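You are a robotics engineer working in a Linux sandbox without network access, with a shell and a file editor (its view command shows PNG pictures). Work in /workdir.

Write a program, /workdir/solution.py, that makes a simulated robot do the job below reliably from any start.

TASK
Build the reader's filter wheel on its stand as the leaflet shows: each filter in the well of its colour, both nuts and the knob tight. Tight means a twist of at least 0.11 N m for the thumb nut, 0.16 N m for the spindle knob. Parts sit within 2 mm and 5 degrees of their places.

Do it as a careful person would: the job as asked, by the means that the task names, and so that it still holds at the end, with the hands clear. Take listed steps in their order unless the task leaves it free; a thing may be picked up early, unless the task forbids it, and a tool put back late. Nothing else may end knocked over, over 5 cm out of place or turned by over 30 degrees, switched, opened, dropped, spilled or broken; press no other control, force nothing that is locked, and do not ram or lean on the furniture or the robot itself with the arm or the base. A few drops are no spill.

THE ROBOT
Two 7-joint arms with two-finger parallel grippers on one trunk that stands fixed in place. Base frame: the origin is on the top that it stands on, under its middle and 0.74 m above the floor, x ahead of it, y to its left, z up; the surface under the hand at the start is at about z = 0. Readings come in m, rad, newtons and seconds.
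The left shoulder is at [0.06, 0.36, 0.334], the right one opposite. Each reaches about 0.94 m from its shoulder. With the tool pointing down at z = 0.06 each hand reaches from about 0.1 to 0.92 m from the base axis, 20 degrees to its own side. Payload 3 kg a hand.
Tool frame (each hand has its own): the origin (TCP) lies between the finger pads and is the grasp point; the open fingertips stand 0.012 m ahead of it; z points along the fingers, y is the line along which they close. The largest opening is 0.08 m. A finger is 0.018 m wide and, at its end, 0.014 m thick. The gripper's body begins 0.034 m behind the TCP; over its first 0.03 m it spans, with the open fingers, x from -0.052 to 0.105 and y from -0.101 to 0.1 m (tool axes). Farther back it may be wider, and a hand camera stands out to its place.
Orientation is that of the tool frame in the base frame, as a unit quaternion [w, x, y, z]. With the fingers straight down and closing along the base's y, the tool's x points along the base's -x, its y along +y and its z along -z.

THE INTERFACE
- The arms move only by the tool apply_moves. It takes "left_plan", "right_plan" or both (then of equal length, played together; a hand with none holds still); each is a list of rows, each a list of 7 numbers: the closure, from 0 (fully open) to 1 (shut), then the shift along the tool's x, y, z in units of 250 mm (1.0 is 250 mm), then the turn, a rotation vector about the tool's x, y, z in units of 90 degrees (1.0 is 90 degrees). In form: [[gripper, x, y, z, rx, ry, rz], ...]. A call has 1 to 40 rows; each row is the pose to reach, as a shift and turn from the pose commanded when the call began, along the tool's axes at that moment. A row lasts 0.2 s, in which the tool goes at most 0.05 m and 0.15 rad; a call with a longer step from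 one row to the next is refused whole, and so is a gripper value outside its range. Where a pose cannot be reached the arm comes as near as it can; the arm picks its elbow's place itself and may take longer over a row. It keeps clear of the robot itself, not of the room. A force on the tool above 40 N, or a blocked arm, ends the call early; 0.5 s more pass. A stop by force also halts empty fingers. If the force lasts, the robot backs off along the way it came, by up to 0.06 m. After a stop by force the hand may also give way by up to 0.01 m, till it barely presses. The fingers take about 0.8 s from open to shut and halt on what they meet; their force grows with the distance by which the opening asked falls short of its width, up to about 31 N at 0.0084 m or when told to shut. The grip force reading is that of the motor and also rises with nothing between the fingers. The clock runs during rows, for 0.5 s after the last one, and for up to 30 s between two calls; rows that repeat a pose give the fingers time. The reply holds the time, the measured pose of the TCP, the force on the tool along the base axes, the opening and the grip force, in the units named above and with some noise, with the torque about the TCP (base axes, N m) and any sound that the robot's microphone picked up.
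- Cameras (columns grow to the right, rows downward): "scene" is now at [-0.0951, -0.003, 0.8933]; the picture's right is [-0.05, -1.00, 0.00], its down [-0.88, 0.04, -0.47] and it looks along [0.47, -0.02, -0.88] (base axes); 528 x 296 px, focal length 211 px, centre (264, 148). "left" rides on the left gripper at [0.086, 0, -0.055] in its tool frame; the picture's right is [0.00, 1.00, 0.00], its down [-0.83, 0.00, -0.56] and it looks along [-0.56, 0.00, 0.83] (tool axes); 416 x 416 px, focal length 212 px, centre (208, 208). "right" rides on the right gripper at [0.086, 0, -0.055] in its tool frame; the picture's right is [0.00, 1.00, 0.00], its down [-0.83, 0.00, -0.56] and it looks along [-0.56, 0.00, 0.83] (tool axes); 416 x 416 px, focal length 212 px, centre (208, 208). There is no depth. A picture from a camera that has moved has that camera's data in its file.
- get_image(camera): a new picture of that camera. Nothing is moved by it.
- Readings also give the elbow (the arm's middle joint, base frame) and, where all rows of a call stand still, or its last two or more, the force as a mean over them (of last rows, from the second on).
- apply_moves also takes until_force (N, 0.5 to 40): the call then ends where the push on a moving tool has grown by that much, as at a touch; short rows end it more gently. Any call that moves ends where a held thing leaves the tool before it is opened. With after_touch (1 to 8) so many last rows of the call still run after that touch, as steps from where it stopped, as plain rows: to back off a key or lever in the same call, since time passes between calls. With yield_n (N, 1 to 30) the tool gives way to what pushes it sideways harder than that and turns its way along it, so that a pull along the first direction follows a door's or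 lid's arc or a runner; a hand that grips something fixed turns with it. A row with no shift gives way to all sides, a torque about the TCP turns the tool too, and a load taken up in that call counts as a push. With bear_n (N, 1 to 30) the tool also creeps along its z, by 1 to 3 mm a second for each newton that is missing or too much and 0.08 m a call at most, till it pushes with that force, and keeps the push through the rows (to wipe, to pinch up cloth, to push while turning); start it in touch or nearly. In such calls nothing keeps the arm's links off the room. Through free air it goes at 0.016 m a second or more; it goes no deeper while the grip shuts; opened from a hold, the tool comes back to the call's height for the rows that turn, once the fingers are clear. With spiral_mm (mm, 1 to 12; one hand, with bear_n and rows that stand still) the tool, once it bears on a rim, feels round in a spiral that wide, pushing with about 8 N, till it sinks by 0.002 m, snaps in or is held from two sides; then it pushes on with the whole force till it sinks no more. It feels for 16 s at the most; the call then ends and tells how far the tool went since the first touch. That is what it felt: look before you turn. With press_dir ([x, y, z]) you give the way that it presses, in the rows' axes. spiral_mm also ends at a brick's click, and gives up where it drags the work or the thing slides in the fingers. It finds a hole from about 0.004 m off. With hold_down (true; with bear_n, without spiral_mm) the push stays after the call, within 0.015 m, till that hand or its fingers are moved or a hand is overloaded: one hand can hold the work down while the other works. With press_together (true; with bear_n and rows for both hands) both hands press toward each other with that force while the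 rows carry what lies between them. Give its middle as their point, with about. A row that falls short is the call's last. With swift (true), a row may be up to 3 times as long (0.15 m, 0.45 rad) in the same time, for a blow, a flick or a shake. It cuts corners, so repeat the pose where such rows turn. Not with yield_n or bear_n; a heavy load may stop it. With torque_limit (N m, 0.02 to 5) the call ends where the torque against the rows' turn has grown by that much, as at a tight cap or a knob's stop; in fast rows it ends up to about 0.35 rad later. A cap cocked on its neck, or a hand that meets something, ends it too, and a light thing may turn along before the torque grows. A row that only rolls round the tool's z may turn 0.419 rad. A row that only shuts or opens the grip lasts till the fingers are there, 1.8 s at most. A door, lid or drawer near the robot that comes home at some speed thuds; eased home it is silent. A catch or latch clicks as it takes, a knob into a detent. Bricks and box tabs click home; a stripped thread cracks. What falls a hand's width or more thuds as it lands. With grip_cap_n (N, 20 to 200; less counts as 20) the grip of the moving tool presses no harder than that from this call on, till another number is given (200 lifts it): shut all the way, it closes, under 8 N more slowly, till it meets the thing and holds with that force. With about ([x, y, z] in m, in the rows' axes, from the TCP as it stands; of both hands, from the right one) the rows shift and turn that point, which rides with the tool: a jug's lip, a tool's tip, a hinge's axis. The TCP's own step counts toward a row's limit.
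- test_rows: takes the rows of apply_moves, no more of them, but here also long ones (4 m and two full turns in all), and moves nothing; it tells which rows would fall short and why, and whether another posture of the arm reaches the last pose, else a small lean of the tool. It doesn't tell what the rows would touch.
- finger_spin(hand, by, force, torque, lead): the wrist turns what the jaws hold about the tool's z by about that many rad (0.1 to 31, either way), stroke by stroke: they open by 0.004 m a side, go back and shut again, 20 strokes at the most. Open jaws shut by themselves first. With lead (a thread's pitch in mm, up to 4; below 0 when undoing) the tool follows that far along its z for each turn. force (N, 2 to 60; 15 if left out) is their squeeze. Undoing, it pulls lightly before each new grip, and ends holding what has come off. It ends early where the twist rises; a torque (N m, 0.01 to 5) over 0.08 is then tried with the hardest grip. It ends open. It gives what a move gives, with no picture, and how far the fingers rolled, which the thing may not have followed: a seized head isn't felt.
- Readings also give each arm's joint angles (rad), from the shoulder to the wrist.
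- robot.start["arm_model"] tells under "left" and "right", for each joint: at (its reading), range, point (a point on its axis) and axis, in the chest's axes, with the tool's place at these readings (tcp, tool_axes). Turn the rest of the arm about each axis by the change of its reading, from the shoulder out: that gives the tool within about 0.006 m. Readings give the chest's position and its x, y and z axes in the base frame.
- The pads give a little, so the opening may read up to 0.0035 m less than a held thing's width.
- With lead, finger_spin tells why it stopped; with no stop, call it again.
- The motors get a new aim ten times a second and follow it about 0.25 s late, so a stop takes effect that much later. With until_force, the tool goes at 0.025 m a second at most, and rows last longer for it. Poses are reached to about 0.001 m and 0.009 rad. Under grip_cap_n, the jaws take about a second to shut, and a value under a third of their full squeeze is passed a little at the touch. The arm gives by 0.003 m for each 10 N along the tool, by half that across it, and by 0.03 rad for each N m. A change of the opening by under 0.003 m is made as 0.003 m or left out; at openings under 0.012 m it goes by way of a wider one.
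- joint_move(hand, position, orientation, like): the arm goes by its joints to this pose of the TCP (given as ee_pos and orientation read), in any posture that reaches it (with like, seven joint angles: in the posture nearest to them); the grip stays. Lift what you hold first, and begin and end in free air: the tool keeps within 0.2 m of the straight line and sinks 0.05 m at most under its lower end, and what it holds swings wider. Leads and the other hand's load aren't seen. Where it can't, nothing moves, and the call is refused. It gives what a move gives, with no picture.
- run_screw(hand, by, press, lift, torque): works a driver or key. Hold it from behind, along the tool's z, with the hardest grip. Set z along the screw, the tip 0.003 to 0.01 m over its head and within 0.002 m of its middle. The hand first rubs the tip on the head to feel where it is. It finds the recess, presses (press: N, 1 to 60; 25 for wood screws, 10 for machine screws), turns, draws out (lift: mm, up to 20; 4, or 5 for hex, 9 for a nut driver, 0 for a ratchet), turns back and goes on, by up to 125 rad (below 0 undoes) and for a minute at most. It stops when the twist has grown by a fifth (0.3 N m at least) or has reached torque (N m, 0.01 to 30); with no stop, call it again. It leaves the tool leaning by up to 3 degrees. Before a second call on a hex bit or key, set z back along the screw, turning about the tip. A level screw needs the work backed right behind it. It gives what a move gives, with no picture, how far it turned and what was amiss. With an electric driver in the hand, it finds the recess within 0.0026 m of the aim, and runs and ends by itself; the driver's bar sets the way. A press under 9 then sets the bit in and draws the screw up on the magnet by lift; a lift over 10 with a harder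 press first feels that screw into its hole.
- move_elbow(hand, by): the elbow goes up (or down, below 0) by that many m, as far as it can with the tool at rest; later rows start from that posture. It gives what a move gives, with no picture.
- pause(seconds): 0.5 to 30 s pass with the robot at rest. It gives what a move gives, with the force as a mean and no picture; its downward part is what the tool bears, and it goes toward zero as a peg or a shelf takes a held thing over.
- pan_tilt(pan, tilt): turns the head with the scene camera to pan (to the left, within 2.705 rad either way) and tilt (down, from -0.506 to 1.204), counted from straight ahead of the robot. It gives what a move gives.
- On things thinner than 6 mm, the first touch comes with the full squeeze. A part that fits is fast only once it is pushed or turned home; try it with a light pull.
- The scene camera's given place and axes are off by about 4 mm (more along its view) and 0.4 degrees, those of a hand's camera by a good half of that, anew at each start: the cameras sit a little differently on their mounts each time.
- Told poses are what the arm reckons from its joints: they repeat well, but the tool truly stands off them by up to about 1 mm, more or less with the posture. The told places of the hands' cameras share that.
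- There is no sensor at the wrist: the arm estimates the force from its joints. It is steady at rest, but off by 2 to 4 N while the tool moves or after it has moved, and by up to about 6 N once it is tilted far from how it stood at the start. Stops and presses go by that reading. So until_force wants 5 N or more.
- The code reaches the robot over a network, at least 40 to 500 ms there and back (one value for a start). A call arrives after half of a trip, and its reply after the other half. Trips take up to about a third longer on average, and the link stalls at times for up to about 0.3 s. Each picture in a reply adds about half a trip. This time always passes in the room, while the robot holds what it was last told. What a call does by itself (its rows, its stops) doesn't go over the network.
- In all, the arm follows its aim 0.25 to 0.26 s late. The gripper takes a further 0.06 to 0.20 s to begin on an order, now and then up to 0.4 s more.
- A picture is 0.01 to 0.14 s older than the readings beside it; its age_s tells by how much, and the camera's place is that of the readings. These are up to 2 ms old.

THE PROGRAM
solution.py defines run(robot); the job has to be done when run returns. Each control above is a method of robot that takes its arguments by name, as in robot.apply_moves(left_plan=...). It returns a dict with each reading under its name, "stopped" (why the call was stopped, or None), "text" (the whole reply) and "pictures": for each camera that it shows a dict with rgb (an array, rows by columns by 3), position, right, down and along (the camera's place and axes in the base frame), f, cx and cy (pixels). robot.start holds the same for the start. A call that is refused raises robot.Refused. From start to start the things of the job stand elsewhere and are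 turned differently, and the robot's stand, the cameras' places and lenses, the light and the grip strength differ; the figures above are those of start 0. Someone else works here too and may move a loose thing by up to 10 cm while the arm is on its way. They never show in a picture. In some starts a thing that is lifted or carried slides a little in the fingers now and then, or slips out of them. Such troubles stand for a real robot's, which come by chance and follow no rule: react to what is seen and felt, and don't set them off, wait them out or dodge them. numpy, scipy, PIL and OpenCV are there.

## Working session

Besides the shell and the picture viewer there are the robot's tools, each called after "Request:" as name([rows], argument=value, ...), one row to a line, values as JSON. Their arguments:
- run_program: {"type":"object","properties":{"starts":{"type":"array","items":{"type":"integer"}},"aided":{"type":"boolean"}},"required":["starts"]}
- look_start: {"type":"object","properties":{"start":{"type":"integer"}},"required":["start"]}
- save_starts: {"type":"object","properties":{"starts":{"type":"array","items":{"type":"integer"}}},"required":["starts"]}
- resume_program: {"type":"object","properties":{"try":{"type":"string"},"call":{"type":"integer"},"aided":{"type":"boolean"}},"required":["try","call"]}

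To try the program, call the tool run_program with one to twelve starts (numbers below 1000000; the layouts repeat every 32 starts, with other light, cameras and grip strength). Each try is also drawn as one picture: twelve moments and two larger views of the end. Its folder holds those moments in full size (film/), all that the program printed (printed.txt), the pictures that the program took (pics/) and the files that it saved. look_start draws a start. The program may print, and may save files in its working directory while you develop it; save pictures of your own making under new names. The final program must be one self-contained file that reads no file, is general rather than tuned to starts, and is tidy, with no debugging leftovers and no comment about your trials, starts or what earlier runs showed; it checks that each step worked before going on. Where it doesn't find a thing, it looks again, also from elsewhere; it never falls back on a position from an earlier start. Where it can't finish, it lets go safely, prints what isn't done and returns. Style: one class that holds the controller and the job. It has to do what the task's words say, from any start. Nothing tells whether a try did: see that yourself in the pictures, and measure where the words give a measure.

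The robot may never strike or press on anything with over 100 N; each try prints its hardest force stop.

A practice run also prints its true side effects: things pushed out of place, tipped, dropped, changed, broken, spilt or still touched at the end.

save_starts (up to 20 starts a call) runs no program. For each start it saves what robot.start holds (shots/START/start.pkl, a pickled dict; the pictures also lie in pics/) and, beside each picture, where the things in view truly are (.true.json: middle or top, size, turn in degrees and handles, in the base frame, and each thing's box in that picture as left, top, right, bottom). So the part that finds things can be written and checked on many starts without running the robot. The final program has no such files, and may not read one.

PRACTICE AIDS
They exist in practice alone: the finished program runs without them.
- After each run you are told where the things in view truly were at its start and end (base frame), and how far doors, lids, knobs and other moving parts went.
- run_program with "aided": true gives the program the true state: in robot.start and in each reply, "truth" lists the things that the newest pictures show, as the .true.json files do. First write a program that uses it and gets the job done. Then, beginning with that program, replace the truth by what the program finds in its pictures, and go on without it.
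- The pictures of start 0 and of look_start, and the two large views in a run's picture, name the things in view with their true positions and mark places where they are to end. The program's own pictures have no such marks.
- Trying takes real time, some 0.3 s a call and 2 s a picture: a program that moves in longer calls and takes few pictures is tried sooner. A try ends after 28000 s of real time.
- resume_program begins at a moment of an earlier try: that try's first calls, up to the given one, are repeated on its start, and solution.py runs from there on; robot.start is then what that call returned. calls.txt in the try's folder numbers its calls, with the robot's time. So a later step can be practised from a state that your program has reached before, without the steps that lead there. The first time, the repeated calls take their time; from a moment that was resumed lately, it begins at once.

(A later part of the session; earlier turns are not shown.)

```bash
cd /workdir; cat src/a_head* src/c_vision*
```

```text
"""Build the plate reader's filter wheel on its stand, in the order of the leaflet.

Lengths are in mm and angles in rad; poses are 4 x 4 matrices in the base frame.
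Things are found by matching the edges of their known shapes in the pictures.
"""
from collections import Counter, namedtuple
from types import SimpleNamespace

import cv2
import numpy as np
from scipy.ndimage import gaussian_filter1d
from scipy.sparse.csgraph import dijkstra
from scipy.spatial.transform import Rotation

inv, norm = np.linalg.inv, np.linalg.norm


class Setback(Exception):
    """The step at hand has to be begun again."""


class Failure(Exception):
    """The job cannot go on."""


# -------------------------------------------------------------------- geometry

def turn(axis, angle):
    """Rotation matrices about the x (0), y (1) or z (2) axis."""
    angle = np.asarray(angle, float)
    i, j = (axis + 1) % 3, (axis + 2) % 3
    out = np.zeros(angle.shape + (3, 3))
    out[..., axis, axis] = 1
    out[..., i, i] = out[..., j, j] = np.cos(angle)
    out[..., j, i], out[..., i, j] = np.sin(angle), -np.sin(angle)
    return out


def frame(x=0.0, y=0.0, z=0.0, yaw=0.0, axes=None):
    pose = np.eye(4)
    pose[:3, :3] = turn(2, yaw) if axes is None else axes
    pose[:3, 3] = x, y, z
    return pose


def pointing_down(x, y, z, yaw=0.0, lean=0.0):
    """A tool pose with the fingers down, leaning about the line along which they close."""
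    return frame(x, y, z, axes=turn(2, yaw) @ turn(1, np.pi + lean))


def slanting(side, offset, z, lean):
    """A leaning tool pose that comes from a side (an angle), and stands off the origin to that side."""
    return pointing_down(*polar(offset, side), z, side + np.pi * (lean < 0), lean)


def drawn_back(tool, height):
    """The tool's pose after it has gone back along its fingers to this height."""
    return tool @ frame(z=(height - tool[2, 3]) / tool[2, 2])


def carry(pose, points):
    return np.asarray(points) @ pose[:3, :3].T + pose[:3, 3]


def yaw_of(pose):
    return np.arctan2(-pose[0, 1], pose[1, 1])


def is_level(pose):
    return pose[2, 2] > 0.9999


def wrap(angle, period=2 * np.pi):
    return (angle + period / 2) % period - period / 2


def polar(radius, angle):
    return radius * np.cos(angle), radius * np.sin(angle)


def circle(radius, z, count):
    return np.stack([*polar(radius, np.arange(count) * 2 * np.pi / count), np.full(count, z)], 1)


def doubled(directions):
    """Unit vectors with their angles doubled, so that opposite ones become the same."""
    u, v = directions.T
    return np.stack([u * u - v * v, 2 * u * v], 1)


def gap(a, b):
    """Distance between two poses as seen from above."""
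    return norm(a[:2, 3] - b[:2, 3])


def difference(a, b):
    """The shift and the rotation vector that lead from pose a to pose b, in a's axes."""
    change = inv(a) @ b
    return np.r_[change[:3, 3], Rotation.from_matrix(change[:3, :3]).as_rotvec()]


def square(half_x, half_y, z):
    corners = [(half_x, half_y, z), (-half_x, half_y, z), (-half_x, -half_y, z), (half_x, -half_y, z)]
    return [(*corners[k - 1], *corners[k]) for k in range(4)]


def block(pose, half_x, half_y, bottom, top, r=0):
    """An obstacle: a box in the pose's axes, grown sideways by r."""
    return inv(pose @ frame(z=(bottom + top) / 2)), np.array([half_x, half_y, (top - bottom) / 2]), r


def posts(solids):
    return [block(frame(x, y), 0, 0, bottom, top, r) for x, y, r, bottom, top in solids]


def clearance(balls, blocks):
    """The least distance from the blocks for each set of balls (x, y, z, r)."""
    least = np.full(balls.shape[:-2], np.inf)
    for inverse, half, r in blocks:
        out = np.maximum(abs(carry(inverse, balls[..., :3])) - half, 0)
        side = np.maximum(np.hypot(out[..., 0], out[..., 1]) - r, 0)
        least = np.minimum(least, (np.hypot(side, out[..., 2]) - balls[..., 3]).min(-1))
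    return least


def placed_balls(poses, balls):
    centres = balls[:, :3] @ poses[:, :3, :3].transpose(0, 2, 1) + poses[:, None, :3, 3]
    return np.dstack([centres, np.tile(balls[:, 3], (len(poses), 1))])


# -------------------------------------------------------------------- the robot

SIDES = {"left": 1, "right": -1}
OTHER = {"left": "right", "right": "left"}
SHOULDERS = {hand: np.array([60, 360 * side, 334.2]) for hand, side in SIDES.items()}
SIGNS = {"left": np.array([-1, 1, -1, 1, -1, 1, -1]), "right": np.ones(7)}
# The ranges of the joints; the forearm is kept from turning over.
LOWEST = np.array([-2.862, -1.728, -2.862, 0.105, -1.9, -0.576, -3.648])
HIGHEST = np.array([2.862, 1.728, 2.862, 3.037, 1.9, 3.124, 2.077])
UPPER_ARM, FOREARM, WRIST = np.array([(82.5, 0, 316), (-82.5, 0, 384), (-88, 0, 207)])
PARKED = {hand: pointing_down(440, 370 * side, 370) for hand, side in SIDES.items()}
# The foot, bracket and pole of the head's mast, and the bases of the arms.
TRUNK = [block(frame(-5), 0, 0, 0, 62, 51), block(frame(-15), 82, 25, 83, 107, 3),
         block(frame(-50), 40, 0, 0, 1000, 22)]
for side in SIDES.values():
    TRUNK += posts([(60, 360 * side, r, 0, top) for r, top in ((73, 40), (65, 90), (59, 400))])
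    TRUNK += [block(frame(-15, 360 * side), 70, y, 0, top, 8) for y, top in ((89, 15), (69, 90), (45, 140))]
# The robot keeps these balls (x, y, z, r in the tool's frame) out of these posts round the bases of its arms.
GUARD_BALLS = np.array([(0, -81, -51, 31), (0, 81, -51, 31), (91, 0, -72, 27), (-13, 0, -57, 50), (0, 0, -17, 39)])
GUARDS = posts([(60, 360 * side, r, 0, top) for side in SIDES.values() for r, top in ((97, 143), (70, 400))])

# What the hand's camera sees of each finger: outlines of (distance outward from the pad, z).
FINGER_SEEN = (((-1, 13), (15, 13), (-1, -9), (17, -9)), ((3, -8), (17, -4), (17, -30), (40, -30)))
MOUNT_LEEWAY = (2.5, 2.5, 3.5, 0.005, 0.005, 0.005)

# A way to reach a tool pose. Its cost grows as the arm gets twisted and comes near to its limits or to things.
Way = namedtuple("Way", "cost hand tool joints")
EASY, AWKWARD = 4, 7
YAWS = np.arange(24) * np.pi / 12
# The hand's leans over the bench; from the first to the last it turns by nearly a right angle.
LEANS = (-0.55, -0.4, -0.2, 0.2, 0.35, 0.5, 0.65, 0.8, 0.95)


def hand_balls(opening):
    """Balls (x, y, z, r) in the tool's frame that cover the fingers, the palm, the camera and the flange."""
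    fingers = [(x, side * (opening / 2 + y), z, 4) for x in (-5, 5) for side in (1, -1)
               for y, z in ((4, 8), (10, 8), (10, -4), (16, -13), (22, -22), (22, -31))]
    palm = [(x, y, -40, 6) for x in (-15, 15) for y in np.linspace(-97, 97, 23)]
    palm += [(0, y, z, r) for y in np.linspace(-80, 80, 9) for z, r in ((-55, 21), (-85, 27))]
    camera = [(x, side * 7, z, r) for side in (1, -1)
              for x, z, r in ((90, -66, 16), (55, -82, 6), (-40, -56, 13), (-40, -72, 13))]
    flange = [(0, 0, -140, 47), (0, 0, -200, 50), (20, -72, -132, 26), (-20, -72, -132, 26)]
    return np.array(fingers + palm + camera + flange)


def forward(hand, joints):
    """For each row of joint angles the tool's pose, and balls that cover the arm's links (the shoulder's two first)."""
    q = (np.atleast_2d(joints) * SIGNS[hand]).T
    upper = turn(2, q[0]) @ turn(1, q[1]) @ turn(2, q[2])
    fore = upper @ turn(1, q[3])
    twisted = fore @ turn(2, q[4])
    last = twisted @ turn(1, q[5])
    elbow = SHOULDERS[hand] + upper @ UPPER_ARM
    wrist = elbow + fore @ FOREARM
    tools = np.tile(np.eye(4), (q.shape[1], 1, 1))
    tools[:, :3, :3], tools[:, :3, 3] = last @ turn(2, q[6]), wrist + last @ WRIST
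    balls = [(SHOULDERS[hand] + turn(2, q[0]) @ (0, y, 0), 62) for y in (70, -70)]
    balls += [(elbow + upper @ (-82.5, 0, -80), 60), (wrist, 55)]
    balls += [(elbow + upper @ (0, y, 0), 60) for y in (50, -50)]
    balls += [(wrist - fore @ (0, 0, z), 58) for z in (110, 200, 290)]
    balls += [(wrist + twisted @ (0, y, z), 48) for y in (72, -72) for z in (0, -80)]
    return tools, np.stack([np.c_[centre, np.full(len(centre), r)] for centre, r in balls], 1)


def inverse(hand, tool):
    """Joint angles for the tool's pose, a row for each way that the wrist may stand; NaN where there are none."""
    swings, branches = np.tile(np.arange(-31, 32) * 0.1, 2), np.repeat([1, -1], 63)
    outward = tool[:3, 3] - SHOULDERS[hand]
    q7 = np.arctan2(outward[1], outward[0]) - yaw_of(tool) + swings
    last = tool[:3, :3] @ turn(2, -q7)
    reach = np.einsum("nji,nj->ni", last, outward - last @ WRIST)
    a, b = norm(UPPER_ARM), norm(FOREARM)
    with np.errstate(invalid="ignore"):
        q4 = (np.arccos(((reach ** 2).sum(1) - a * a - b * b) / (2 * a * b))
              + np.arcsin(UPPER_ARM[0] / a) - np.arcsin(FOREARM[0] / b))
        span = turn(1, -q4) @ UPPER_ARM + FOREARM
        q6 = np.arctan2(-reach[:, 0], reach[:, 2]) + branches * np.arccos(span[:, 2] / norm(reach[:, ::2], axis=1))
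        bent = np.einsum("nij,nj->ni", turn(1, q6), reach)
        q5 = np.arctan2(0, span[:, 0]) - np.arctan2(bent[:, 1], bent[:, 0])
        upper = last @ turn(1, -q6) @ turn(2, -q5) @ turn(1, -q4)
        sign = np.where(upper[:, 2, 0] < 0, 1, -1)
        joints = np.stack([np.arctan2(sign * upper[:, 1, 2], sign * upper[:, 0, 2]), sign * np.arccos(upper[:, 2, 2]),
                           np.arctan2(sign * upper[:, 2, 1], -sign * upper[:, 2, 0]), q4, q5, q6, q7], 1)
        middle = (LOWEST + HIGHEST) / 2
        return middle + wrap(joints * SIGNS[hand] - middle)


def twist(joints):
    """How far a posture is from the plain one, with the elbow up and the whole arm in one plane."""
    q2, q3, q5 = joints[..., 1], joints[..., 2], joints[..., 4]
    return 3 * abs(np.sin(q2) * np.sin(q3)) + 0.3 * abs(q3) + abs(q5)


def slack(joints):
    """How far the nearest joint is from the end of its range."""
    return np.nan_to_num(np.minimum(joints - LOWEST, HIGHEST - joints).min(-1))


# -------------------------------------------------------------------- the work

# A shape has upright cylinders (x, y, r, bottom, top), level circles (x, y, r, z) and lines (from, to).
# Screens are cylinders that only hide it. Its lie is its pose in the level frame of its place.
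Shape = namedtuple("Shape", "solids rings lines screens lie", defaults=([], [], [], [], np.eye(4)))

# The wheel's x axis runs through its index hole, and the stand's through its red pin.
HUES = {"red": 1, "orange": 22, "yellow": 53, "green": 131, "teal": 182, "blue": 225, "violet": 263}
WELLS = {colour: frame(yaw=np.radians(22.5 + 45 * k)) @ frame(52) for k, colour in enumerate([*HUES, "white"])}
STUDS = ((0, 63), (0, -63))
SPINDLE = [(0, 0, 5, 28, 74.5), (0, 0, 3, 74.5, 87)]
STUD_HOLES = Shape(rings=[(*at, 2.9, 2) for at in STUDS])
SHAPES = {
    "stand": Shape([(0, 0, 38, 8, 28), (31, 0, 2.4, 28, 39.5)] + SPINDLE,
                   [(x, y, 4, 9.5) for x in (-76, 76) for y in (-76, 76)], square(85, 85, 7.5)),
    "tray": Shape(lines=square(50, 95, 6)),
    "leaflet": Shape(lines=[(0, -210, 2, 0, 210, 2), (0, -210, 2, 88, -210, 178), (0, 210, 2, 88, 210, 178)]),
    "wheel": Shape([(0, 0, 72, 0, 8), (0, 0, 18, 8, 33)] + [(*at, 2.5, 8, 31) for at in STUDS],
                   [(*at[:2, 3], 16.7, 8) for at in WELLS.values()] + [(0, 0, 5.15, 34), (31, 0, 2.85, 8)]),
    "plate": Shape([(0, 0, 72, 0, 3), (0, 0, 23.7, 3, 15.2)],
                   [(*at[:2, 3], 9.2, 2) for at in WELLS.values()] + STUD_HOLES.rings + [(0, 0, 18.6, 15.2)]),
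    "filter": Shape([(0, 0, 12.4, 1, 14)], [(0, 0, 9.6, 14.2)]),
    "nut": Shape([(0, 0, 10, 3.8, 14.3)], [(0, 0, 2.9, 14.3)]),
    "pulley": Shape([(0, 0, 21.2, 0, 14)], [(0, 0, 5.6, 14)]),
    "knob": Shape([(0, 0, 15.6, 5.2, 16.5)], [(0, 0, 13, 19)]),
}
# What shows besides once a small part has fallen over.
UNDERSIDES = {
    "filter": Shape(rings=[(0, 0, 9.6, 0.8)]),
    "nut": Shape([(0, 0, 6.6, 0, 3.8)], [(0, 0, 3.4, 0)]),
    "pulley": Shape(rings=[(0, 0, 5.6, 0)]),
    "knob": Shape([(0, 0, 9, 0, 5.2)], [(0, 0, 3.3, 0)]),
}
# How a part may lie, in quarter turns from upright. On its side, its top points along x.
UPRIGHT, SIDEWAYS, INVERTED = 0, 1, 2

# radius and top: its size. grip and width: the TCP's height over its underside, and its width there.
# entry: the height of its underside where it first meets the assembly. ways: in how many turns it fits.
# pitch and torque: its thread, and the least twist (N m) at which it counts as tight.
Part = namedtuple("Part", "radius top grip width entry ways pitch torque", defaults=(24, 0, 0))
PARTS = {
    "wheel": Part(72, 34, 30, 36, 88, 1),
    "plate": Part(72, 15, 17.5, 48, 63, 2),
    "filter": Part(12.5, 14, 19.5, 25, 40),
    "nut": Part(10, 14, 16.5, 20, 61, pitch=0.8, torque=0.11),
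    "pulley": Part(21.3, 14, 14.5, 43, 88),
    "knob": Part(16, 19, 17, 32, 88, pitch=1.0, torque=0.16),
}
DISCS, SMALL = ("wheel", "plate"), ("filter", "nut", "pulley", "knob")
THREAD_TURNS = 6

# The steps of the leaflet; a seat is the part's pose in the frame of the stand.
Step = namedtuple("Step", "name kind seat colour", defaults=(None,))
STEPS = [
    Step("wheel", "wheel", frame(z=28)),
    *[Step(f"{colour} filter", "filter", frame(z=31) @ WELLS[colour], colour)
      for colour in ("teal", "blue", "violet", "white", "red", "orange", "yellow", "green")],
    Step("retaining plate", "plate", frame(z=45)),
    *[Step(f"thumb nut {k + 1}", "nut", frame(*at, 48)) for k, at in enumerate(STUDS)],
    Step("drive pulley", "pulley", frame(z=62)),
    Step("spindle knob", "knob", frame(z=76.5)),
]

TRAVEL_HEIGHT = 130
ATTEMPTS = 16
# Tool poses (x, y, z, yaw) from which a hand's camera sees the stand, relative to it.
STAND_VIEWS = ((0, 0, 160, -0.8), (40, -50, 140, 0.2), (-30, 0, 200, 1.2), (40, 50, 140, 2.4), (0, 0, 160, 3.6))
# Tool poses (x, y, yaw) from which the bench is seen at first, and those used where a part is missing.
FIRST_VIEWS = {"right": [(260, -30, np.pi), (420, -400, np.pi), (400, -380, 0), (380, -20, 0)],
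               "left": [(420, 360, -np.pi), (420, 360, 0)]}
MORE_VIEWS = [(x, y, yaw) for x in (220, 420) for y in (-450, -200, 0, 200, 450) for yaw in (-1.6, 1.6)]


def moved(items, pose):
    """Cylinders or circles, set down at a level pose."""
    return [(*carry(pose, (x, y, 0))[:2], r, *np.add(heights, pose[2, 3])) for x, y, r, *heights in items]


def shape_of(kind, tip):
    """A part's shape as it lies."""
    shape, part = SHAPES[kind], PARTS[kind]
    if tip == UPRIGHT:
        return shape
    middle = frame(z=part.radius if tip == SIDEWAYS else part.top / 2, axes=turn(1, tip * np.pi / 2))
    return Shape(shape.solids + UNDERSIDES[kind].solids, shape.rings + UNDERSIDES[kind].rings,
                 lie=middle @ frame(z=-part.top / 2))


def bulk(thing):
    """The obstacles that stand for a loose part."""
    if thing.tip == SIDEWAYS:
        r = PARTS[thing.kind].radius
        return [block(thing.pose, PARTS[thing.kind].top / 2, r, 0, 2 * r)]
    return posts(moved(SHAPES[thing.kind].solids, thing.pose))


def fallen_forms(kind):
    """The ways for a part to lie that its edges tell apart."""
    return [(kind, tip) for tip in (UPRIGHT, SIDEWAYS, INVERTED) if tip != INVERTED or PARTS[kind].pitch]


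def opening_at(place, width):
    """How wide the jaws open round a part: on the assembly there is little room."""
    return width + (14 if place[2, 3] < 20 else 4.5)


def tipping_grip(part, tip, side, lean):
    """A slanting grip whose fingertips keep off both the part's lowest face and the one ahead of them."""
    if tip == SIDEWAYS:
        return slanting(side, 15 - part.top / 2, max(part.radius, 16.5), lean)
    return slanting(side, max(15 - part.radius, 0), 16.5, lean)


def colour_of(tint):
    if abs(tint) < 0.11:
        return "white"
    return min(HUES, key=lambda name: abs(wrap(np.angle(tint) - np.radians(HUES[name]))))


def may_be(step, thing):
    """Whether a sighting has the kind and the colour of a step's part."""
    return thing.kind == step.kind and step.colour in (None, colour_of(thing.tint))

    # ---------------------------------------------------------------- pictures

    def look(self, camera):
        """Take a picture and work out its edge directions and the part that the hand leaves free."""
        raw = self.call("get_image", camera=camera)["pictures"][camera]
        rgb = np.asarray(raw["rgb"], np.float32)
        axes = np.stack([raw["right"], raw["down"], raw["along"]], 1)
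        view = SimpleNamespace(camera=camera, rgb=rgb, f=raw["f"], centre=np.array([raw["cx"], raw["cy"]]) - 0.5,
                               told=frame(*np.array(raw["position"]) * 1000, axes=axes),
                               tone=cv2.GaussianBlur(np.sqrt(rgb + 8), (0, 0), 0.7))
        view.free = np.zeros(rgb.shape[:2], np.float32)
        view.free[3:-3, 3:-3] = 1
        if camera in SIDES:
            view.tool, view.joints = self.pose(camera), {hand: self.joints(hand) for hand in SIDES}
            view.free[372:] = 0
            for side in (1, -1):
                for piece in FINGER_SEEN:
                    corners = [(x, side * (self.width(camera) / 2 + y), z) for x in (-11, 11) for y, z in piece]
                    hull = cv2.convexHull(self.project(view, carry(view.tool, corners)).round().astype(np.int32))
                    cv2.fillConvexPoly(view.free, hull, 0)
        view.field = self.edge_field(view.tone) * view.free[..., None]
        return view

    @staticmethod
    def edge_field(tone):
        """Per pixel the doubled direction of the colour gradient, of length 1 on a clear edge."""
        du, dv = cv2.Scharr(tone, -1, 1, 0), cv2.Scharr(tone, -1, 0, 1)
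        uu, vv, uv = (du * du).sum(2), (dv * dv).sum(2), (du * dv).sum(2)
        energy = uu + vv
        return np.dstack([uu - vv, 2 * uv]) / (energy + 6 * np.median(energy[energy > 0]) + 2)[..., None]

    def camera(self, view):
        return view.told @ self.mounts[view.camera]

    def project(self, view, points):
        local = carry(inv(self.camera(view)), points)
        return view.centre + view.f * local[..., :2] / np.maximum(local[..., 2:], 1)

    @staticmethod
    def sample(image, pixels):
        grid = np.clip(pixels, -9, 9999).astype(np.float32).reshape(len(pixels), -1, 2)
        return cv2.remap(image, grid, None, cv2.INTER_LINEAR).reshape(pixels.shape[:-1] + image.shape[2:])

    @staticmethod
    def outline(shape, eye):
        """The points of a shape's edges that are seen from the eye, and the edges' directions there."""
        points, along = [], []
        lines = list(shape.lines)
        rings = list(shape.rings)
        for x, y, r, bottom, top in shape.solids:
            rings += [(x, y, r, bottom), (x, y, r, top)]
            distance = np.hypot(eye[0] - x, eye[1] - y)
            if distance > 1.5 * r and top - bottom > 9:
                for side in (1, -1):
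                    dx, dy = polar(r, np.arctan2(eye[1] - y, eye[0] - x) + side * np.arccos(r / distance))
                    lines.append((x + dx, y + dy, bottom, x + dx, y + dy, top))
        for x, y, r, z in rings:
            spokes = circle(1, 0, int(8 * np.sqrt(r)))
            points.append((x, y, z) + r * spokes)
            along.append(spokes[:, [1, 0, 2]] * (-1, 1, 0))
        for line in np.array(lines, float):
            step = line[3:] - line[:3]
            count = int(2 * np.sqrt(norm(step)) - 4)
            points.append(line[:3] + np.linspace(0, 1, count + 2)[1:-1, None] * step)
            along.append(np.tile(step / norm(step), (count, 1)))
        points, along = np.vstack(points), np.vstack(along)
        sight = eye - points + 1e-6
        seen = np.ones(len(points), bool)
        for x, y, r, bottom, top in shape.solids + shape.screens:
            first, last = np.sort(np.maximum(([[bottom], [top]] - points[:, 2]) / sight[:, 2], 0), axis=0)
            offset = (x, y) - points[:, :2]
            nearest = np.clip((offset * sight[:, :2]).sum(1) / (sight[:, :2] ** 2).sum(1), first, last)
            beyond = np.where(sight[:, 2] > 0, points[:, 2] > top - 2, points[:, 2] < bottom + 2)
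            seen &= beyond | (norm(offset - nearest[:, None] * sight[:, :2], axis=1) > r - 0.05)
        return points[seen], along[seen]

    def edges_at(self, view, shape, pose):
        """A placed shape's seen edge points and, in the picture, their places and normals."""
        pose = pose @ shape.lie
        points, along = self.outline(shape, carry(inv(pose), self.camera(view)[:3, 3]))
        pixels = self.project(view, carry(pose, points))
        along = self.project(view, carry(pose, points + 0.1 * along)) - pixels
        return carry(pose, points), pixels, along[:, ::-1] * (1, -1) / (norm(along, axis=1)[:, None] + 1e-9)

    def match(self, view, shape, pose, shifts=((0, 0, 0),), blur=0.0):
        """How well the picture shows the shape (0 to 1) at each of these shifts from the pose."""
        points, _, normal = self.edges_at(view, shape, pose)
        pixels = self.project(view, points + np.asarray(shifts, float)[:, None])
        field = cv2.GaussianBlur(view.field, (0, 0), blur) if blur else view.field
        total = np.einsum("spk,pk->s", self.sample(field, pixels), doubled(normal))
        return total / np.maximum(self.sample(view.free, pixels).sum(1), 0.6 * len(points))

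    def weakest_side(self, view, thing):
        """The match on the worst side of a sighting: low where it only lies along the edge of something else."""
        _, pixels, normal = self.edges_at(view, shape_of(thing.kind, thing.tip), thing.pose)
        scores = (self.sample(view.field, pixels[None])[0] * doubled(normal)).sum(1)
        bearings = np.angle((pixels - pixels.mean(0)) @ (1, 1j))
        return min(np.average(scores, weights=(np.cos(bearings - side) > 0.3) + 1e-6) for side in YAWS[::3])

    def search(self, views, shape, pose, reach, step, turns=(0,), blur=0.0):
        """The best match on a level grid round the pose, and its score."""
        steps = np.arange(-(reach // step), reach // step + 1) * step
        shifts = np.array([(x, y, 0) for x in steps for y in steps])
        scores = np.array([np.mean([self.match(view, shape, pose @ frame(yaw=angle), shifts, blur)
                                    for view in views], 0) for angle in turns])
        k, s = np.unravel_index(scores.argmax(), scores.shape)
        return frame(*shifts[s]) @ pose @ frame(yaw=turns[k]), scores.max()

    def nearest_edges(self, view, pixels, normal, reach):
        """Distance along each normal to the best edge within reach (px), and whether there is one."""
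        steps = np.arange(-reach - 1, reach + 1.01, 0.25)
        strips = pixels[:, None] + steps[:, None] * normal[:, None]
        tangent = normal[:, None, ::-1] * (1, -1)
        profile = sum(self.sample(view.tone, strips + k * tangent) for k in (-1, 0, 1)) / 3
        slope, steps = norm(profile[:, 4:] - profile[:, :-4], axis=2), steps[2:-2]
        before, peak, after = slope[:, :-2], slope[:, 1:-1], slope[:, 2:]
        worth = peak * (peak >= before) * (peak > after) * np.exp(-(steps[1:-1] / reach) ** 2)
        best = np.arange(len(pixels)), worth.argmax(1)
        bend = np.minimum(before - 2 * peak + after, -1e-6)[best]
        distance = steps[1:-1][best[1]] + 0.125 * (before - after)[best] / bend
        place = pixels + distance[:, None] * normal
        return distance, (worth[best] > 0) & (norm(self.sample(view.field, place), axis=1) > 0.4)

    def fit(self, views, shape, pose, leeway, reach=3.0, calibrate=False):
        """Refine a pose on the pictures' edges, and with calibrate the camera's mount as well.

        leeway tells how far the pose may be off along and about the base's axes.
        """
        prior = 1 / np.square(np.r_[leeway, MOUNT_LEEWAY if calibrate else np.zeros(6)] + 1e-6)
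        total = np.zeros(12)
        for span in np.geomspace(reach, 1.2, 8):
            lhs, rhs = np.diag(prior), -prior * total
            for view in views:
                points, pixels, normal = self.edges_at(view, shape, pose)
                distance, found = self.nearest_edges(view, pixels, normal, span)
                eye, axes = self.camera(view)[:3, 3], self.camera(view)[:3, :3]
                slant = ((pixels - view.centre) * normal).sum(1)
                pull = np.c_[view.f * normal, -slant] @ axes.T / ((points - eye) @ axes[:, 2])[:, None]
                rows = np.c_[pull, np.cross(points - pose[:3, 3], pull),
                             -pull @ axes, -np.cross(points - eye, pull) @ axes]
                weight = found / (1 + (3 * distance / span) ** 2)
                lhs += rows.T @ (weight[:, None] * rows)
                rhs += rows.T @ (weight * distance)
            step = np.linalg.solve(lhs, rhs)
            total += step
            pose = frame(*pose[:3, 3] + step[:3], axes=Rotation.from_rotvec(step[3:6]).as_matrix() @ pose[:3, :3])
            if calibrate:
                self.mounts[views[0].camera] @= frame(*step[6:9], axes=Rotation.from_rotvec(step[9:]).as_matrix())
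        return pose
```

```bash
cd /workdir; cat src/d_find*
```

```text
    def colours_at(self, view, points):
        """The colours of those points that the picture shows."""
        pixels = self.project(view, points)[None]
        return self.sample(view.rgb, pixels)[self.sample(view.free, pixels) > 0.99] + 6

    def tint(self, view, points):
        """The hue and saturation at some points, as the angle and size of a complex number."""
        colours = self.colours_at(view, points)
        if len(colours) < len(points) / 3:
            return 0j
        colour = np.median(colours, 0) * self.balance[view.camera]
        return colour @ np.exp(2j * np.pi * np.arange(3) / 3) / colour.sum()

    def circles(self, view, radii, z, small):
        """The places where the picture shows a level circle with one of these radii at this height."""
        eye, step = self.camera(view)[:3, 3], 1.25 if small else 3
        steps = np.arange(-1, 1, step / (1.6 * eye[2])) * 1.6 * eye[2]
        ground = np.stack(np.meshgrid(eye[0] + steps, eye[1] + steps, z, indexing="ij"), -1)[:, :, 0]
        pixels = self.project(view, ground)
        free = (self.sample(view.free, pixels) > 0.99).astype(np.float32)
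        field = self.edge_field(self.sample(view.tone, pixels) * free[..., None]) * cv2.erode(free, None)[..., None]
        best = 0
        for r in radii:
            size = int(r / step) + 3
            v, u = np.mgrid[-size:size + 1, -size:size + 1]
            ring = np.exp(-(np.hypot(u, v) - r / step) ** 2)
            ring = ring / ring.sum() * np.exp(2j * np.arctan2(v, u))
            score = cv2.filter2D(field[..., 0], -1, ring.real) + cv2.filter2D(field[..., 1], -1, ring.imag)
            best = np.maximum(best, score)
        peaks = best == cv2.dilate(best, np.ones((int(2 * min(radii) / step) | 1,) * 2))
        return ground[peaks & (best > 0.22)][:, :2]

    # ---------------------------------------------------------------- finding things

    def key_marks(self, view, kind, pose):
        """How well a disc's turn agrees with the colours of the wells, or with the holes for the studs."""
        if kind == "plate":
            return self.match(view, STUD_HOLES, pose)[0]
        return sum((self.tint(view, carry(pose @ WELLS[colour], circle(14.7, 8, 16)))
                    * np.exp(-1j * np.radians(hue))).real for colour, hue in HUES.items())

    def wall(self, view, pose, heights):
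        """Rows of points on the side of a small part's wall that faces the camera, for a radius of 1."""
        eye = carry(inv(pose), self.camera(view)[:3, 3])
        x, y = polar(1, np.arctan2(eye[1], eye[0]) + np.radians(np.arange(-60, 61, 2)))
        return np.stack(np.broadcast_arrays(x, y, np.array(heights)[:, None]), -1)

    def body_tint(self, view, kind, pose):
        """The colour of a small part's wall or of its rim, whichever is stronger."""
        r, top = PARTS[kind].radius, PARTS[kind].top
        bands = self.wall(view, pose, [0.6 * top])[0] * (r, r, 1), circle(r - 1.5, top, 32)
        return max((self.tint(view, carry(pose, band)) for band in bands), key=abs)

    def label_side(self, view, pose):
        """Above 0 where the print on a filter's wall shows in the upper half, as it does on an upright one."""
        rows = self.wall(view, pose, [4, 5, 6, 8, 9, 10]) * (12.5, 12.5, 1)
        halves = self.sample(view.tone, self.project(view, carry(pose, rows))).reshape(2, 3, -1, 3).mean((1, 3))
        strokes = gaussian_filter1d(halves, 0.5) - gaussian_filter1d(halves, 3)
        return np.diff(strokes[:, 3:-3].var(1))[0]

    def sight(self, views, forms, guess, reach=6, turn_known=False):
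        """The part in one of these forms (kind, tip) that best fits some pictures near a pose."""
        def refined(shape, pose, turns):
            pose = self.fit(views, shape, pose, (3, 3, 3 * (len(views) > 1), 0, 0, 0.1 * turns), reach=2.0)
            return np.mean([self.match(view, shape, pose)[0] for view in views]), pose

        found = []
        for kind, tip in forms:
            shape, turns = shape_of(kind, tip), kind in DISCS or tip == SIDEWAYS
            grid = (2, YAWS if tip else np.radians(np.arange(-21, 22, 3)), 1.0) if turns else (1,)
            found.append((*refined(shape, self.search(views, shape, guess, reach, *grid)[0], turns), kind, tip, shape))
        score, pose, kind, tip, shape = max(found, key=lambda item: item[0])
        tint = 0j
        if kind in SMALL:
            tint = max((self.body_tint(view, kind, pose @ shape.lie) for view in views), key=abs)
        elif not turn_known:
            turned = (pose @ frame(yaw=yaw) for yaw in YAWS[::3])
            score, pose = refined(shape, max(turned, key=lambda p: self.key_marks(views[0], kind, p)), True)
        distance = norm(pose[:3, 3] - self.camera(views[0])[:3, 3])
        return SimpleNamespace(kind=kind, tip=tip, pose=pose, tint=tint, score=score, trust=score - distance / 1000)

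    def sight_askew(self, views, kind, guess):
        """The best fit near a pose for a part that may be propped up at a slant."""
        part, small = PARTS[kind], kind in SMALL
        shape = shape_of(kind, SIDEWAYS) if small else Shape(SHAPES[kind].solids[:2])
        shape = shape._replace(lie=frame(z=-part.top / 2))
        tilts = YAWS[1:12 if part.pitch else 7] if small else np.arange(0.05, 1, 0.15)
        poses = [frame(*carry(guess, (0, 0, part.top / 2)), axes=turn(2, yaw) @ turn(1, tilt))
                 for tilt in tilts for yaw in YAWS[::2]]
        grid = np.mgrid[-7:8, -7:8, :8].reshape(3, -1).T
        shifts = 3 * grid if small else grid * (6, 6, 9) - (0, 0, 27)
        scores = np.array([sum(self.match(view, shape, pose, shifts, 2.0) for view in views) for pose in poses])
        things = []
        for k in scores.max(1).argsort()[-5:]:
            pose = self.fit(views, shape, frame(*shifts[scores[k].argmax()]) @ poses[k], (5, 5, 5, 0.15, 0.15, 0), 5)
            tilt = np.arccos(np.clip(pose[2, 2], -1, 1))
            tip = round(tilt / (np.pi / 2)) if small else UPRIGHT
            slant = tilt - tip * np.pi / 2
            slant *= abs(slant) > (0.12 if small else 0.025)
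            middle = frame(*pose[:3, 3], axes=turn(2, np.arctan2(pose[1, 2], pose[0, 2])) @ turn(1, slant))
            place = middle @ frame(z=-(part.radius if tip == SIDEWAYS else part.top / 2))
            things.append(self.sight(views, [(kind, tip)], place, 2))
        return max(things, key=lambda thing: thing.score)

    def rivals(self, thing):
        """What the map has in a thing's place."""
        return [t for t in self.loose if gap(t.pose, thing.pose) < PARTS[thing.kind].radius + PARTS[t.kind].radius - 3]

    def forget(self, thing):
        """Take all that lies in a thing's place off the map, and return it."""
        there = self.rivals(thing)
        self.loose = [t for t in self.loose if not any(t is rival for rival in there)]
        return there

    def note(self, thing):
        """Put a sighting on the map, unless a better one lies in its place."""
        rivals = self.forget(thing) + [thing]
        best = max(rivals, key=lambda t: t.trust + 0.4 * (t.kind in DISCS))
        best.tint = max((t.tint for t in rivals if t.kind == best.kind), key=abs)
        self.loose.append(best)

    def floor_at(self, x, y):
        """The height of what a part would lie on."""
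        probe = np.array([(x, y, 3, 0)])
        return max([0] + [2 * floor[1][2] for floor in self.floors if clearance(probe, [floor]) == 0])

    def is_hidden(self, view, pose, screens):
        """Whether one of some obstacles stands between the camera and a part."""
        sight_line = np.linspace(pose[:3, 3] + (0, 0, 9), self.camera(view)[:3, 3], 40)
        return clearance(np.c_[sight_line, np.full(40, 4)], screens) <= 0

    def spots(self, view, radii, z, small):
        """The places where a picture shows something round that may be a loose part."""
        eye, other = self.camera(view)[:3, 3], OTHER[view.camera]
        screens = self.fixtures() + self.arm_blocks(other, view.joints[other])
        screens += [post for t in self.loose if small and t.kind in DISCS for post in bulk(t)]
        places = []
        for x, y in self.circles(view, radii, z, small):
            floor = self.floor_at(x, y)
            places.append(frame(*(x, y) + (eye[:2] - (x, y)) * floor / (eye[2] - z), floor))
        return [place for place in places if place[0, 3] > -40 and not self.is_hidden(view, place, screens)]

    def scan(self, view):
        """Put all the upright parts that a picture shows on the map."""
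        for kinds, z in ((DISCS, 4), (SMALL, 14)):
            for place in self.spots(view, [PARTS[kind].radius for kind in kinds], z, kinds == SMALL):
                thing = self.sight([view], [(kind, UPRIGHT) for kind in kinds], place)
                if thing.score > 0.58:
                    self.note(thing)

    def hunt(self, view, step):
        """What in a picture may be a step's part after a fall, on the bench or on the assembly."""
        r, small, deck = PARTS[step.kind].radius, step.kind in SMALL, 36 if step.kind == "filter" else 48
        radii, middle = ((0.6 * r, 0.8 * r, r), r) if small else ((r,), 8)
        seats = [self.assembly() @ done.seat for done in self.done if done.kind == step.kind]
        on_deck = [frame(x, y, deck) for x, y in self.circles(view, radii, deck + middle, small)]
        places = [p for p in on_deck if gap(p, self.assembly()) < 72 and all(gap(p, seat) > r for seat in seats)]
        places += self.spots(view, radii, middle, small)
        if not small:
            return [thing for thing in (self.sight_askew([view], step.kind, p) for p in places) if thing.score > 0.4]
        colours = ("orange", "yellow") if step.kind == "nut" else (step.colour or "white",)
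        things = [self.sight([view], fallen_forms(step.kind), place, 10) for place in places]
        return [thing for thing in things
                if colour_of(thing.tint) in colours and thing.score > 0.38
                and ("white" not in colours or self.weakest_side(view, thing) > 0.25)
                and clearance(np.array([(*thing.pose[:2, 3], 9, 7)]), TRUNK) > 0
                and all(rival.trust < thing.trust for rival in self.rivals(thing))]

    def look_round(self, kind, pose):
        """Pictures of a part from up to four sides, from as low down as the hands get."""
        views, low = [], 2 * PARTS[kind].radius + 16
        for yaw in YAWS[::6]:
            for z, leans in ((low, (-0.3, 0)), (70, (-0.3, 0, 0.5)), (110, (-0.5, 0, 0.5, 0.9))):
                tools = [frame(*pose[:3, 3]) @ pointing_down(0, 0, max(z, low), yaw + swing, lean)
                         for swing in (-0.5, 0, 0.5) for lean in leans]
                tool = self.go_over(dict.fromkeys(SIDES, tools), 60, max(TRAVEL_HEIGHT, tools[0][2, 3]))
                if tool is not None:
                    self.opening[self.hand] = 60
                    self.move(tool)
                    views.append(self.look(self.hand))
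                    self.rise()
                    break
        return [view for view in views if not self.is_hidden(view, pose, TRUNK)]

    def inspect(self, step, thing):
        """Look closely at what may be a fallen part. Returns how that lies, or None if it isn't there."""
        views = self.look_round(step.kind, thing.pose)
        if not views:
            return thing
        seen = self.sight_askew(views, step.kind, thing.pose)
        if step.kind in SMALL:
            forms = fallen_forms(step.kind) + [(kind, UPRIGHT) for kind in SMALL if kind != step.kind]
            guess = frame(*thing.pose[:3, 3], yaw_of(thing.pose))
            level = max((self.sight(views, forms, frame(z=z) @ guess, 14) for z in (0, -4, 4)), key=lambda t: t.score)
            seen = seen if seen.score > max(level.score + 0.1, 0.45) else level
        if not may_be(step, seen) or seen.score < (0.4 if colour_of(seen.tint) == "white" else 0.25):
            if seen.score > 0.58:
                self.note(seen)
            return None
        floor = self.floor_at(*seen.pose[:2, 3])
        if is_level(seen.pose) and seen.pose[2, 3] < floor + 4:
            seen.pose[2, 3] = floor
        if step.kind == "filter" and seen.tip == UPRIGHT:
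            seen.tip = INVERTED if sum(self.label_side(view, seen.pose) for view in views) < 0 else UPRIGHT
        # Where both ends look alike, the top is taken to be where it was thought to be.
        if seen.tip == SIDEWAYS and not PARTS[step.kind].pitch and seen.pose[:2, 0] @ thing.pose[:2, 0] < 0:
            seen.pose = seen.pose @ frame(yaw=np.pi)
        return seen

    def look_from(self, hands, x, y, z, yaw):
        """A picture from a pose of either of the hands, or None if it can't be reached."""
        if self.go_over({hand: [pointing_down(x, y, z, yaw)] for hand in hands}, 80, z) is not None:
            return self.look(self.hand)
        return None

    def calibrate(self, hand, guess):
        """Look at the stand from all sides: that tells its place, and how the hand's camera is mounted."""
        views = []
        for x, y, z, yaw in STAND_VIEWS:
            yaw *= -SIDES[hand]
            views.append(self.look_from([hand], *guess[:3, 3] + turn(2, yaw) @ (x, y, z), yaw))
        views, shape = [view for view in views if view], SHAPES["stand"]
        if len(views) < 3:
            raise Setback(f"the {hand} hand does not get over the stand")
        each = [self.fit([view], shape, self.search([view], shape, guess, 24, 2, (-0.03, 0, 0.03), 1.5)[0],
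                         (5, 5, 5, 0, 0, 0.05), reach=5) for view in views]
        rows = np.vstack([np.c_[-self.camera(view)[:3, :3], np.eye(3)[:, :2]] for view in views])
        answer = np.linalg.lstsq(rows, np.concatenate([pose[:3, 3] for pose in each]), rcond=None)[0]
        self.mounts[hand] @= frame(*answer[:3])
        yaw = np.median([difference(guess, pose)[5] for pose in each]) + yaw_of(guess)
        stand = self.fit(views, shape, frame(*answer[3:], 0, yaw), (5, 5, 0.3, 0, 0, 0.05), calibrate=True)
        if np.mean([self.match(view, shape, stand) for view in views]) < 0.45:
            self.mounts[hand] = np.eye(4)
            raise Setback("the stand is not where it seemed to be")
        bench = np.vstack([self.colours_at(view, carry(stand, circle(135, 0, 100))) for view in views])
        self.balance[hand] = (0.85, 1, 1.12) / np.median(bench / bench.mean(1, keepdims=True), 0)
        self.stands[hand] = stand
        return views

    def furnish(self, stand, leaflet, tray, doubt):
        """Set up the obstacles: the leaflet's slope, the walls and the next bench, the stand's base and the tray."""
        slope = leaflet @ frame(axes=turn(1, np.arctan2(88, 178))) @ frame(85)
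        self.room = [block(slope, 85, 210, -100, 297 + doubt, doubt),
                     block(stand @ frame(-900), 500, 2000, 0, 2000, 10),
                     block(stand @ frame(0, -1100), 2000, 500, 0, 2000, 10),
                     block(stand @ frame(0, 1120), 2000, 500, 0, 180)]
        self.floors = [block(stand, 85, 85, 0, 8), block(tray, 50, 95, 0, 7)]

    def survey(self, pan):
        """Find the stand and its surroundings with the head's camera, then look at the bench with each hand."""
        self.call("pan_tilt", pan=pan, tilt=1.12)
        scene = [self.look("scene")]
        stand, score = self.search(scene, SHAPES["stand"], frame(300, 0, 0, np.pi), 200, 5, blur=0.5)
        if score < 0.25:
            raise Setback("the stand is not in sight")
        x, y = stand[:2, 3]
        leaflet = self.search(scene, SHAPES["leaflet"], frame(x + 190, y), 130, 5, np.arange(-10, 11) * 0.03, 0.5)[0]
        tray = self.search(scene, SHAPES["tray"], frame(x, y - 200), 150, 5, (-0.1, 0, 0.1), 0.5)[0]
        self.furnish(stand, leaflet, tray, 20)
        views = []
        for hand, places in FIRST_VIEWS.items():
            views += self.calibrate(hand, stand)
            views += filter(None, [self.look_from([hand], x, y, 220, yaw) for x, y, yaw in places])
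        leaflet = self.search(views, SHAPES["leaflet"], leaflet, 16, 2, np.arange(-2, 3) * 0.01, 1.5)[0]
        tray = self.search(views, SHAPES["tray"], tray, 16, 2, (-0.03, 0, 0.03), 1)[0]
        self.furnish(self.stands["right"], leaflet, tray, 5)
        for view in views:
            self.scan(view)

    def find(self, step):
        """Take the likeliest part for a step off the map. Where there is none, look round, nearby at first."""
        tool, key = self.pose(self.hand), (step.kind, step.colour)
        places = [(*tool[:2, 3], yaw_of(tool) + swing) for swing in (0, np.pi)]
        places += sorted(sum(FIRST_VIEWS.values(), MORE_VIEWS), key=lambda place: norm(place[:2] - tool[:2, 3]))
        fallen, suspects = key in self.fallen, []
        while True:
            likely = [t for t in self.loose + suspects
                      if may_be(step, t) and sum(doubt for pose, doubt in self.doubts if gap(t.pose, pose) < 10) < 1]
            if likely:
                thing = max(likely, key=lambda t: t.trust)
                self.forget(thing)
                if not fallen:
                    return thing
                seen = self.inspect(step, thing)
                self.doubts.append((thing.pose, 0.5 if seen else 1))
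                if seen:
                    return seen
            elif places:
                x, y, yaw = places.pop(0)
                view = self.look_from(SIDES, x, y, 220, yaw)
                if view:
                    self.scan(view)
                    suspects += self.hunt(view, step) if fallen else []
            else:
                self.doubts = []
                self.fallen.add(key)
                self.searches[key] += 1
                raise (Setback if self.searches[key] < 3 else Failure)(f"the {step.name} is nowhere to be seen")
```

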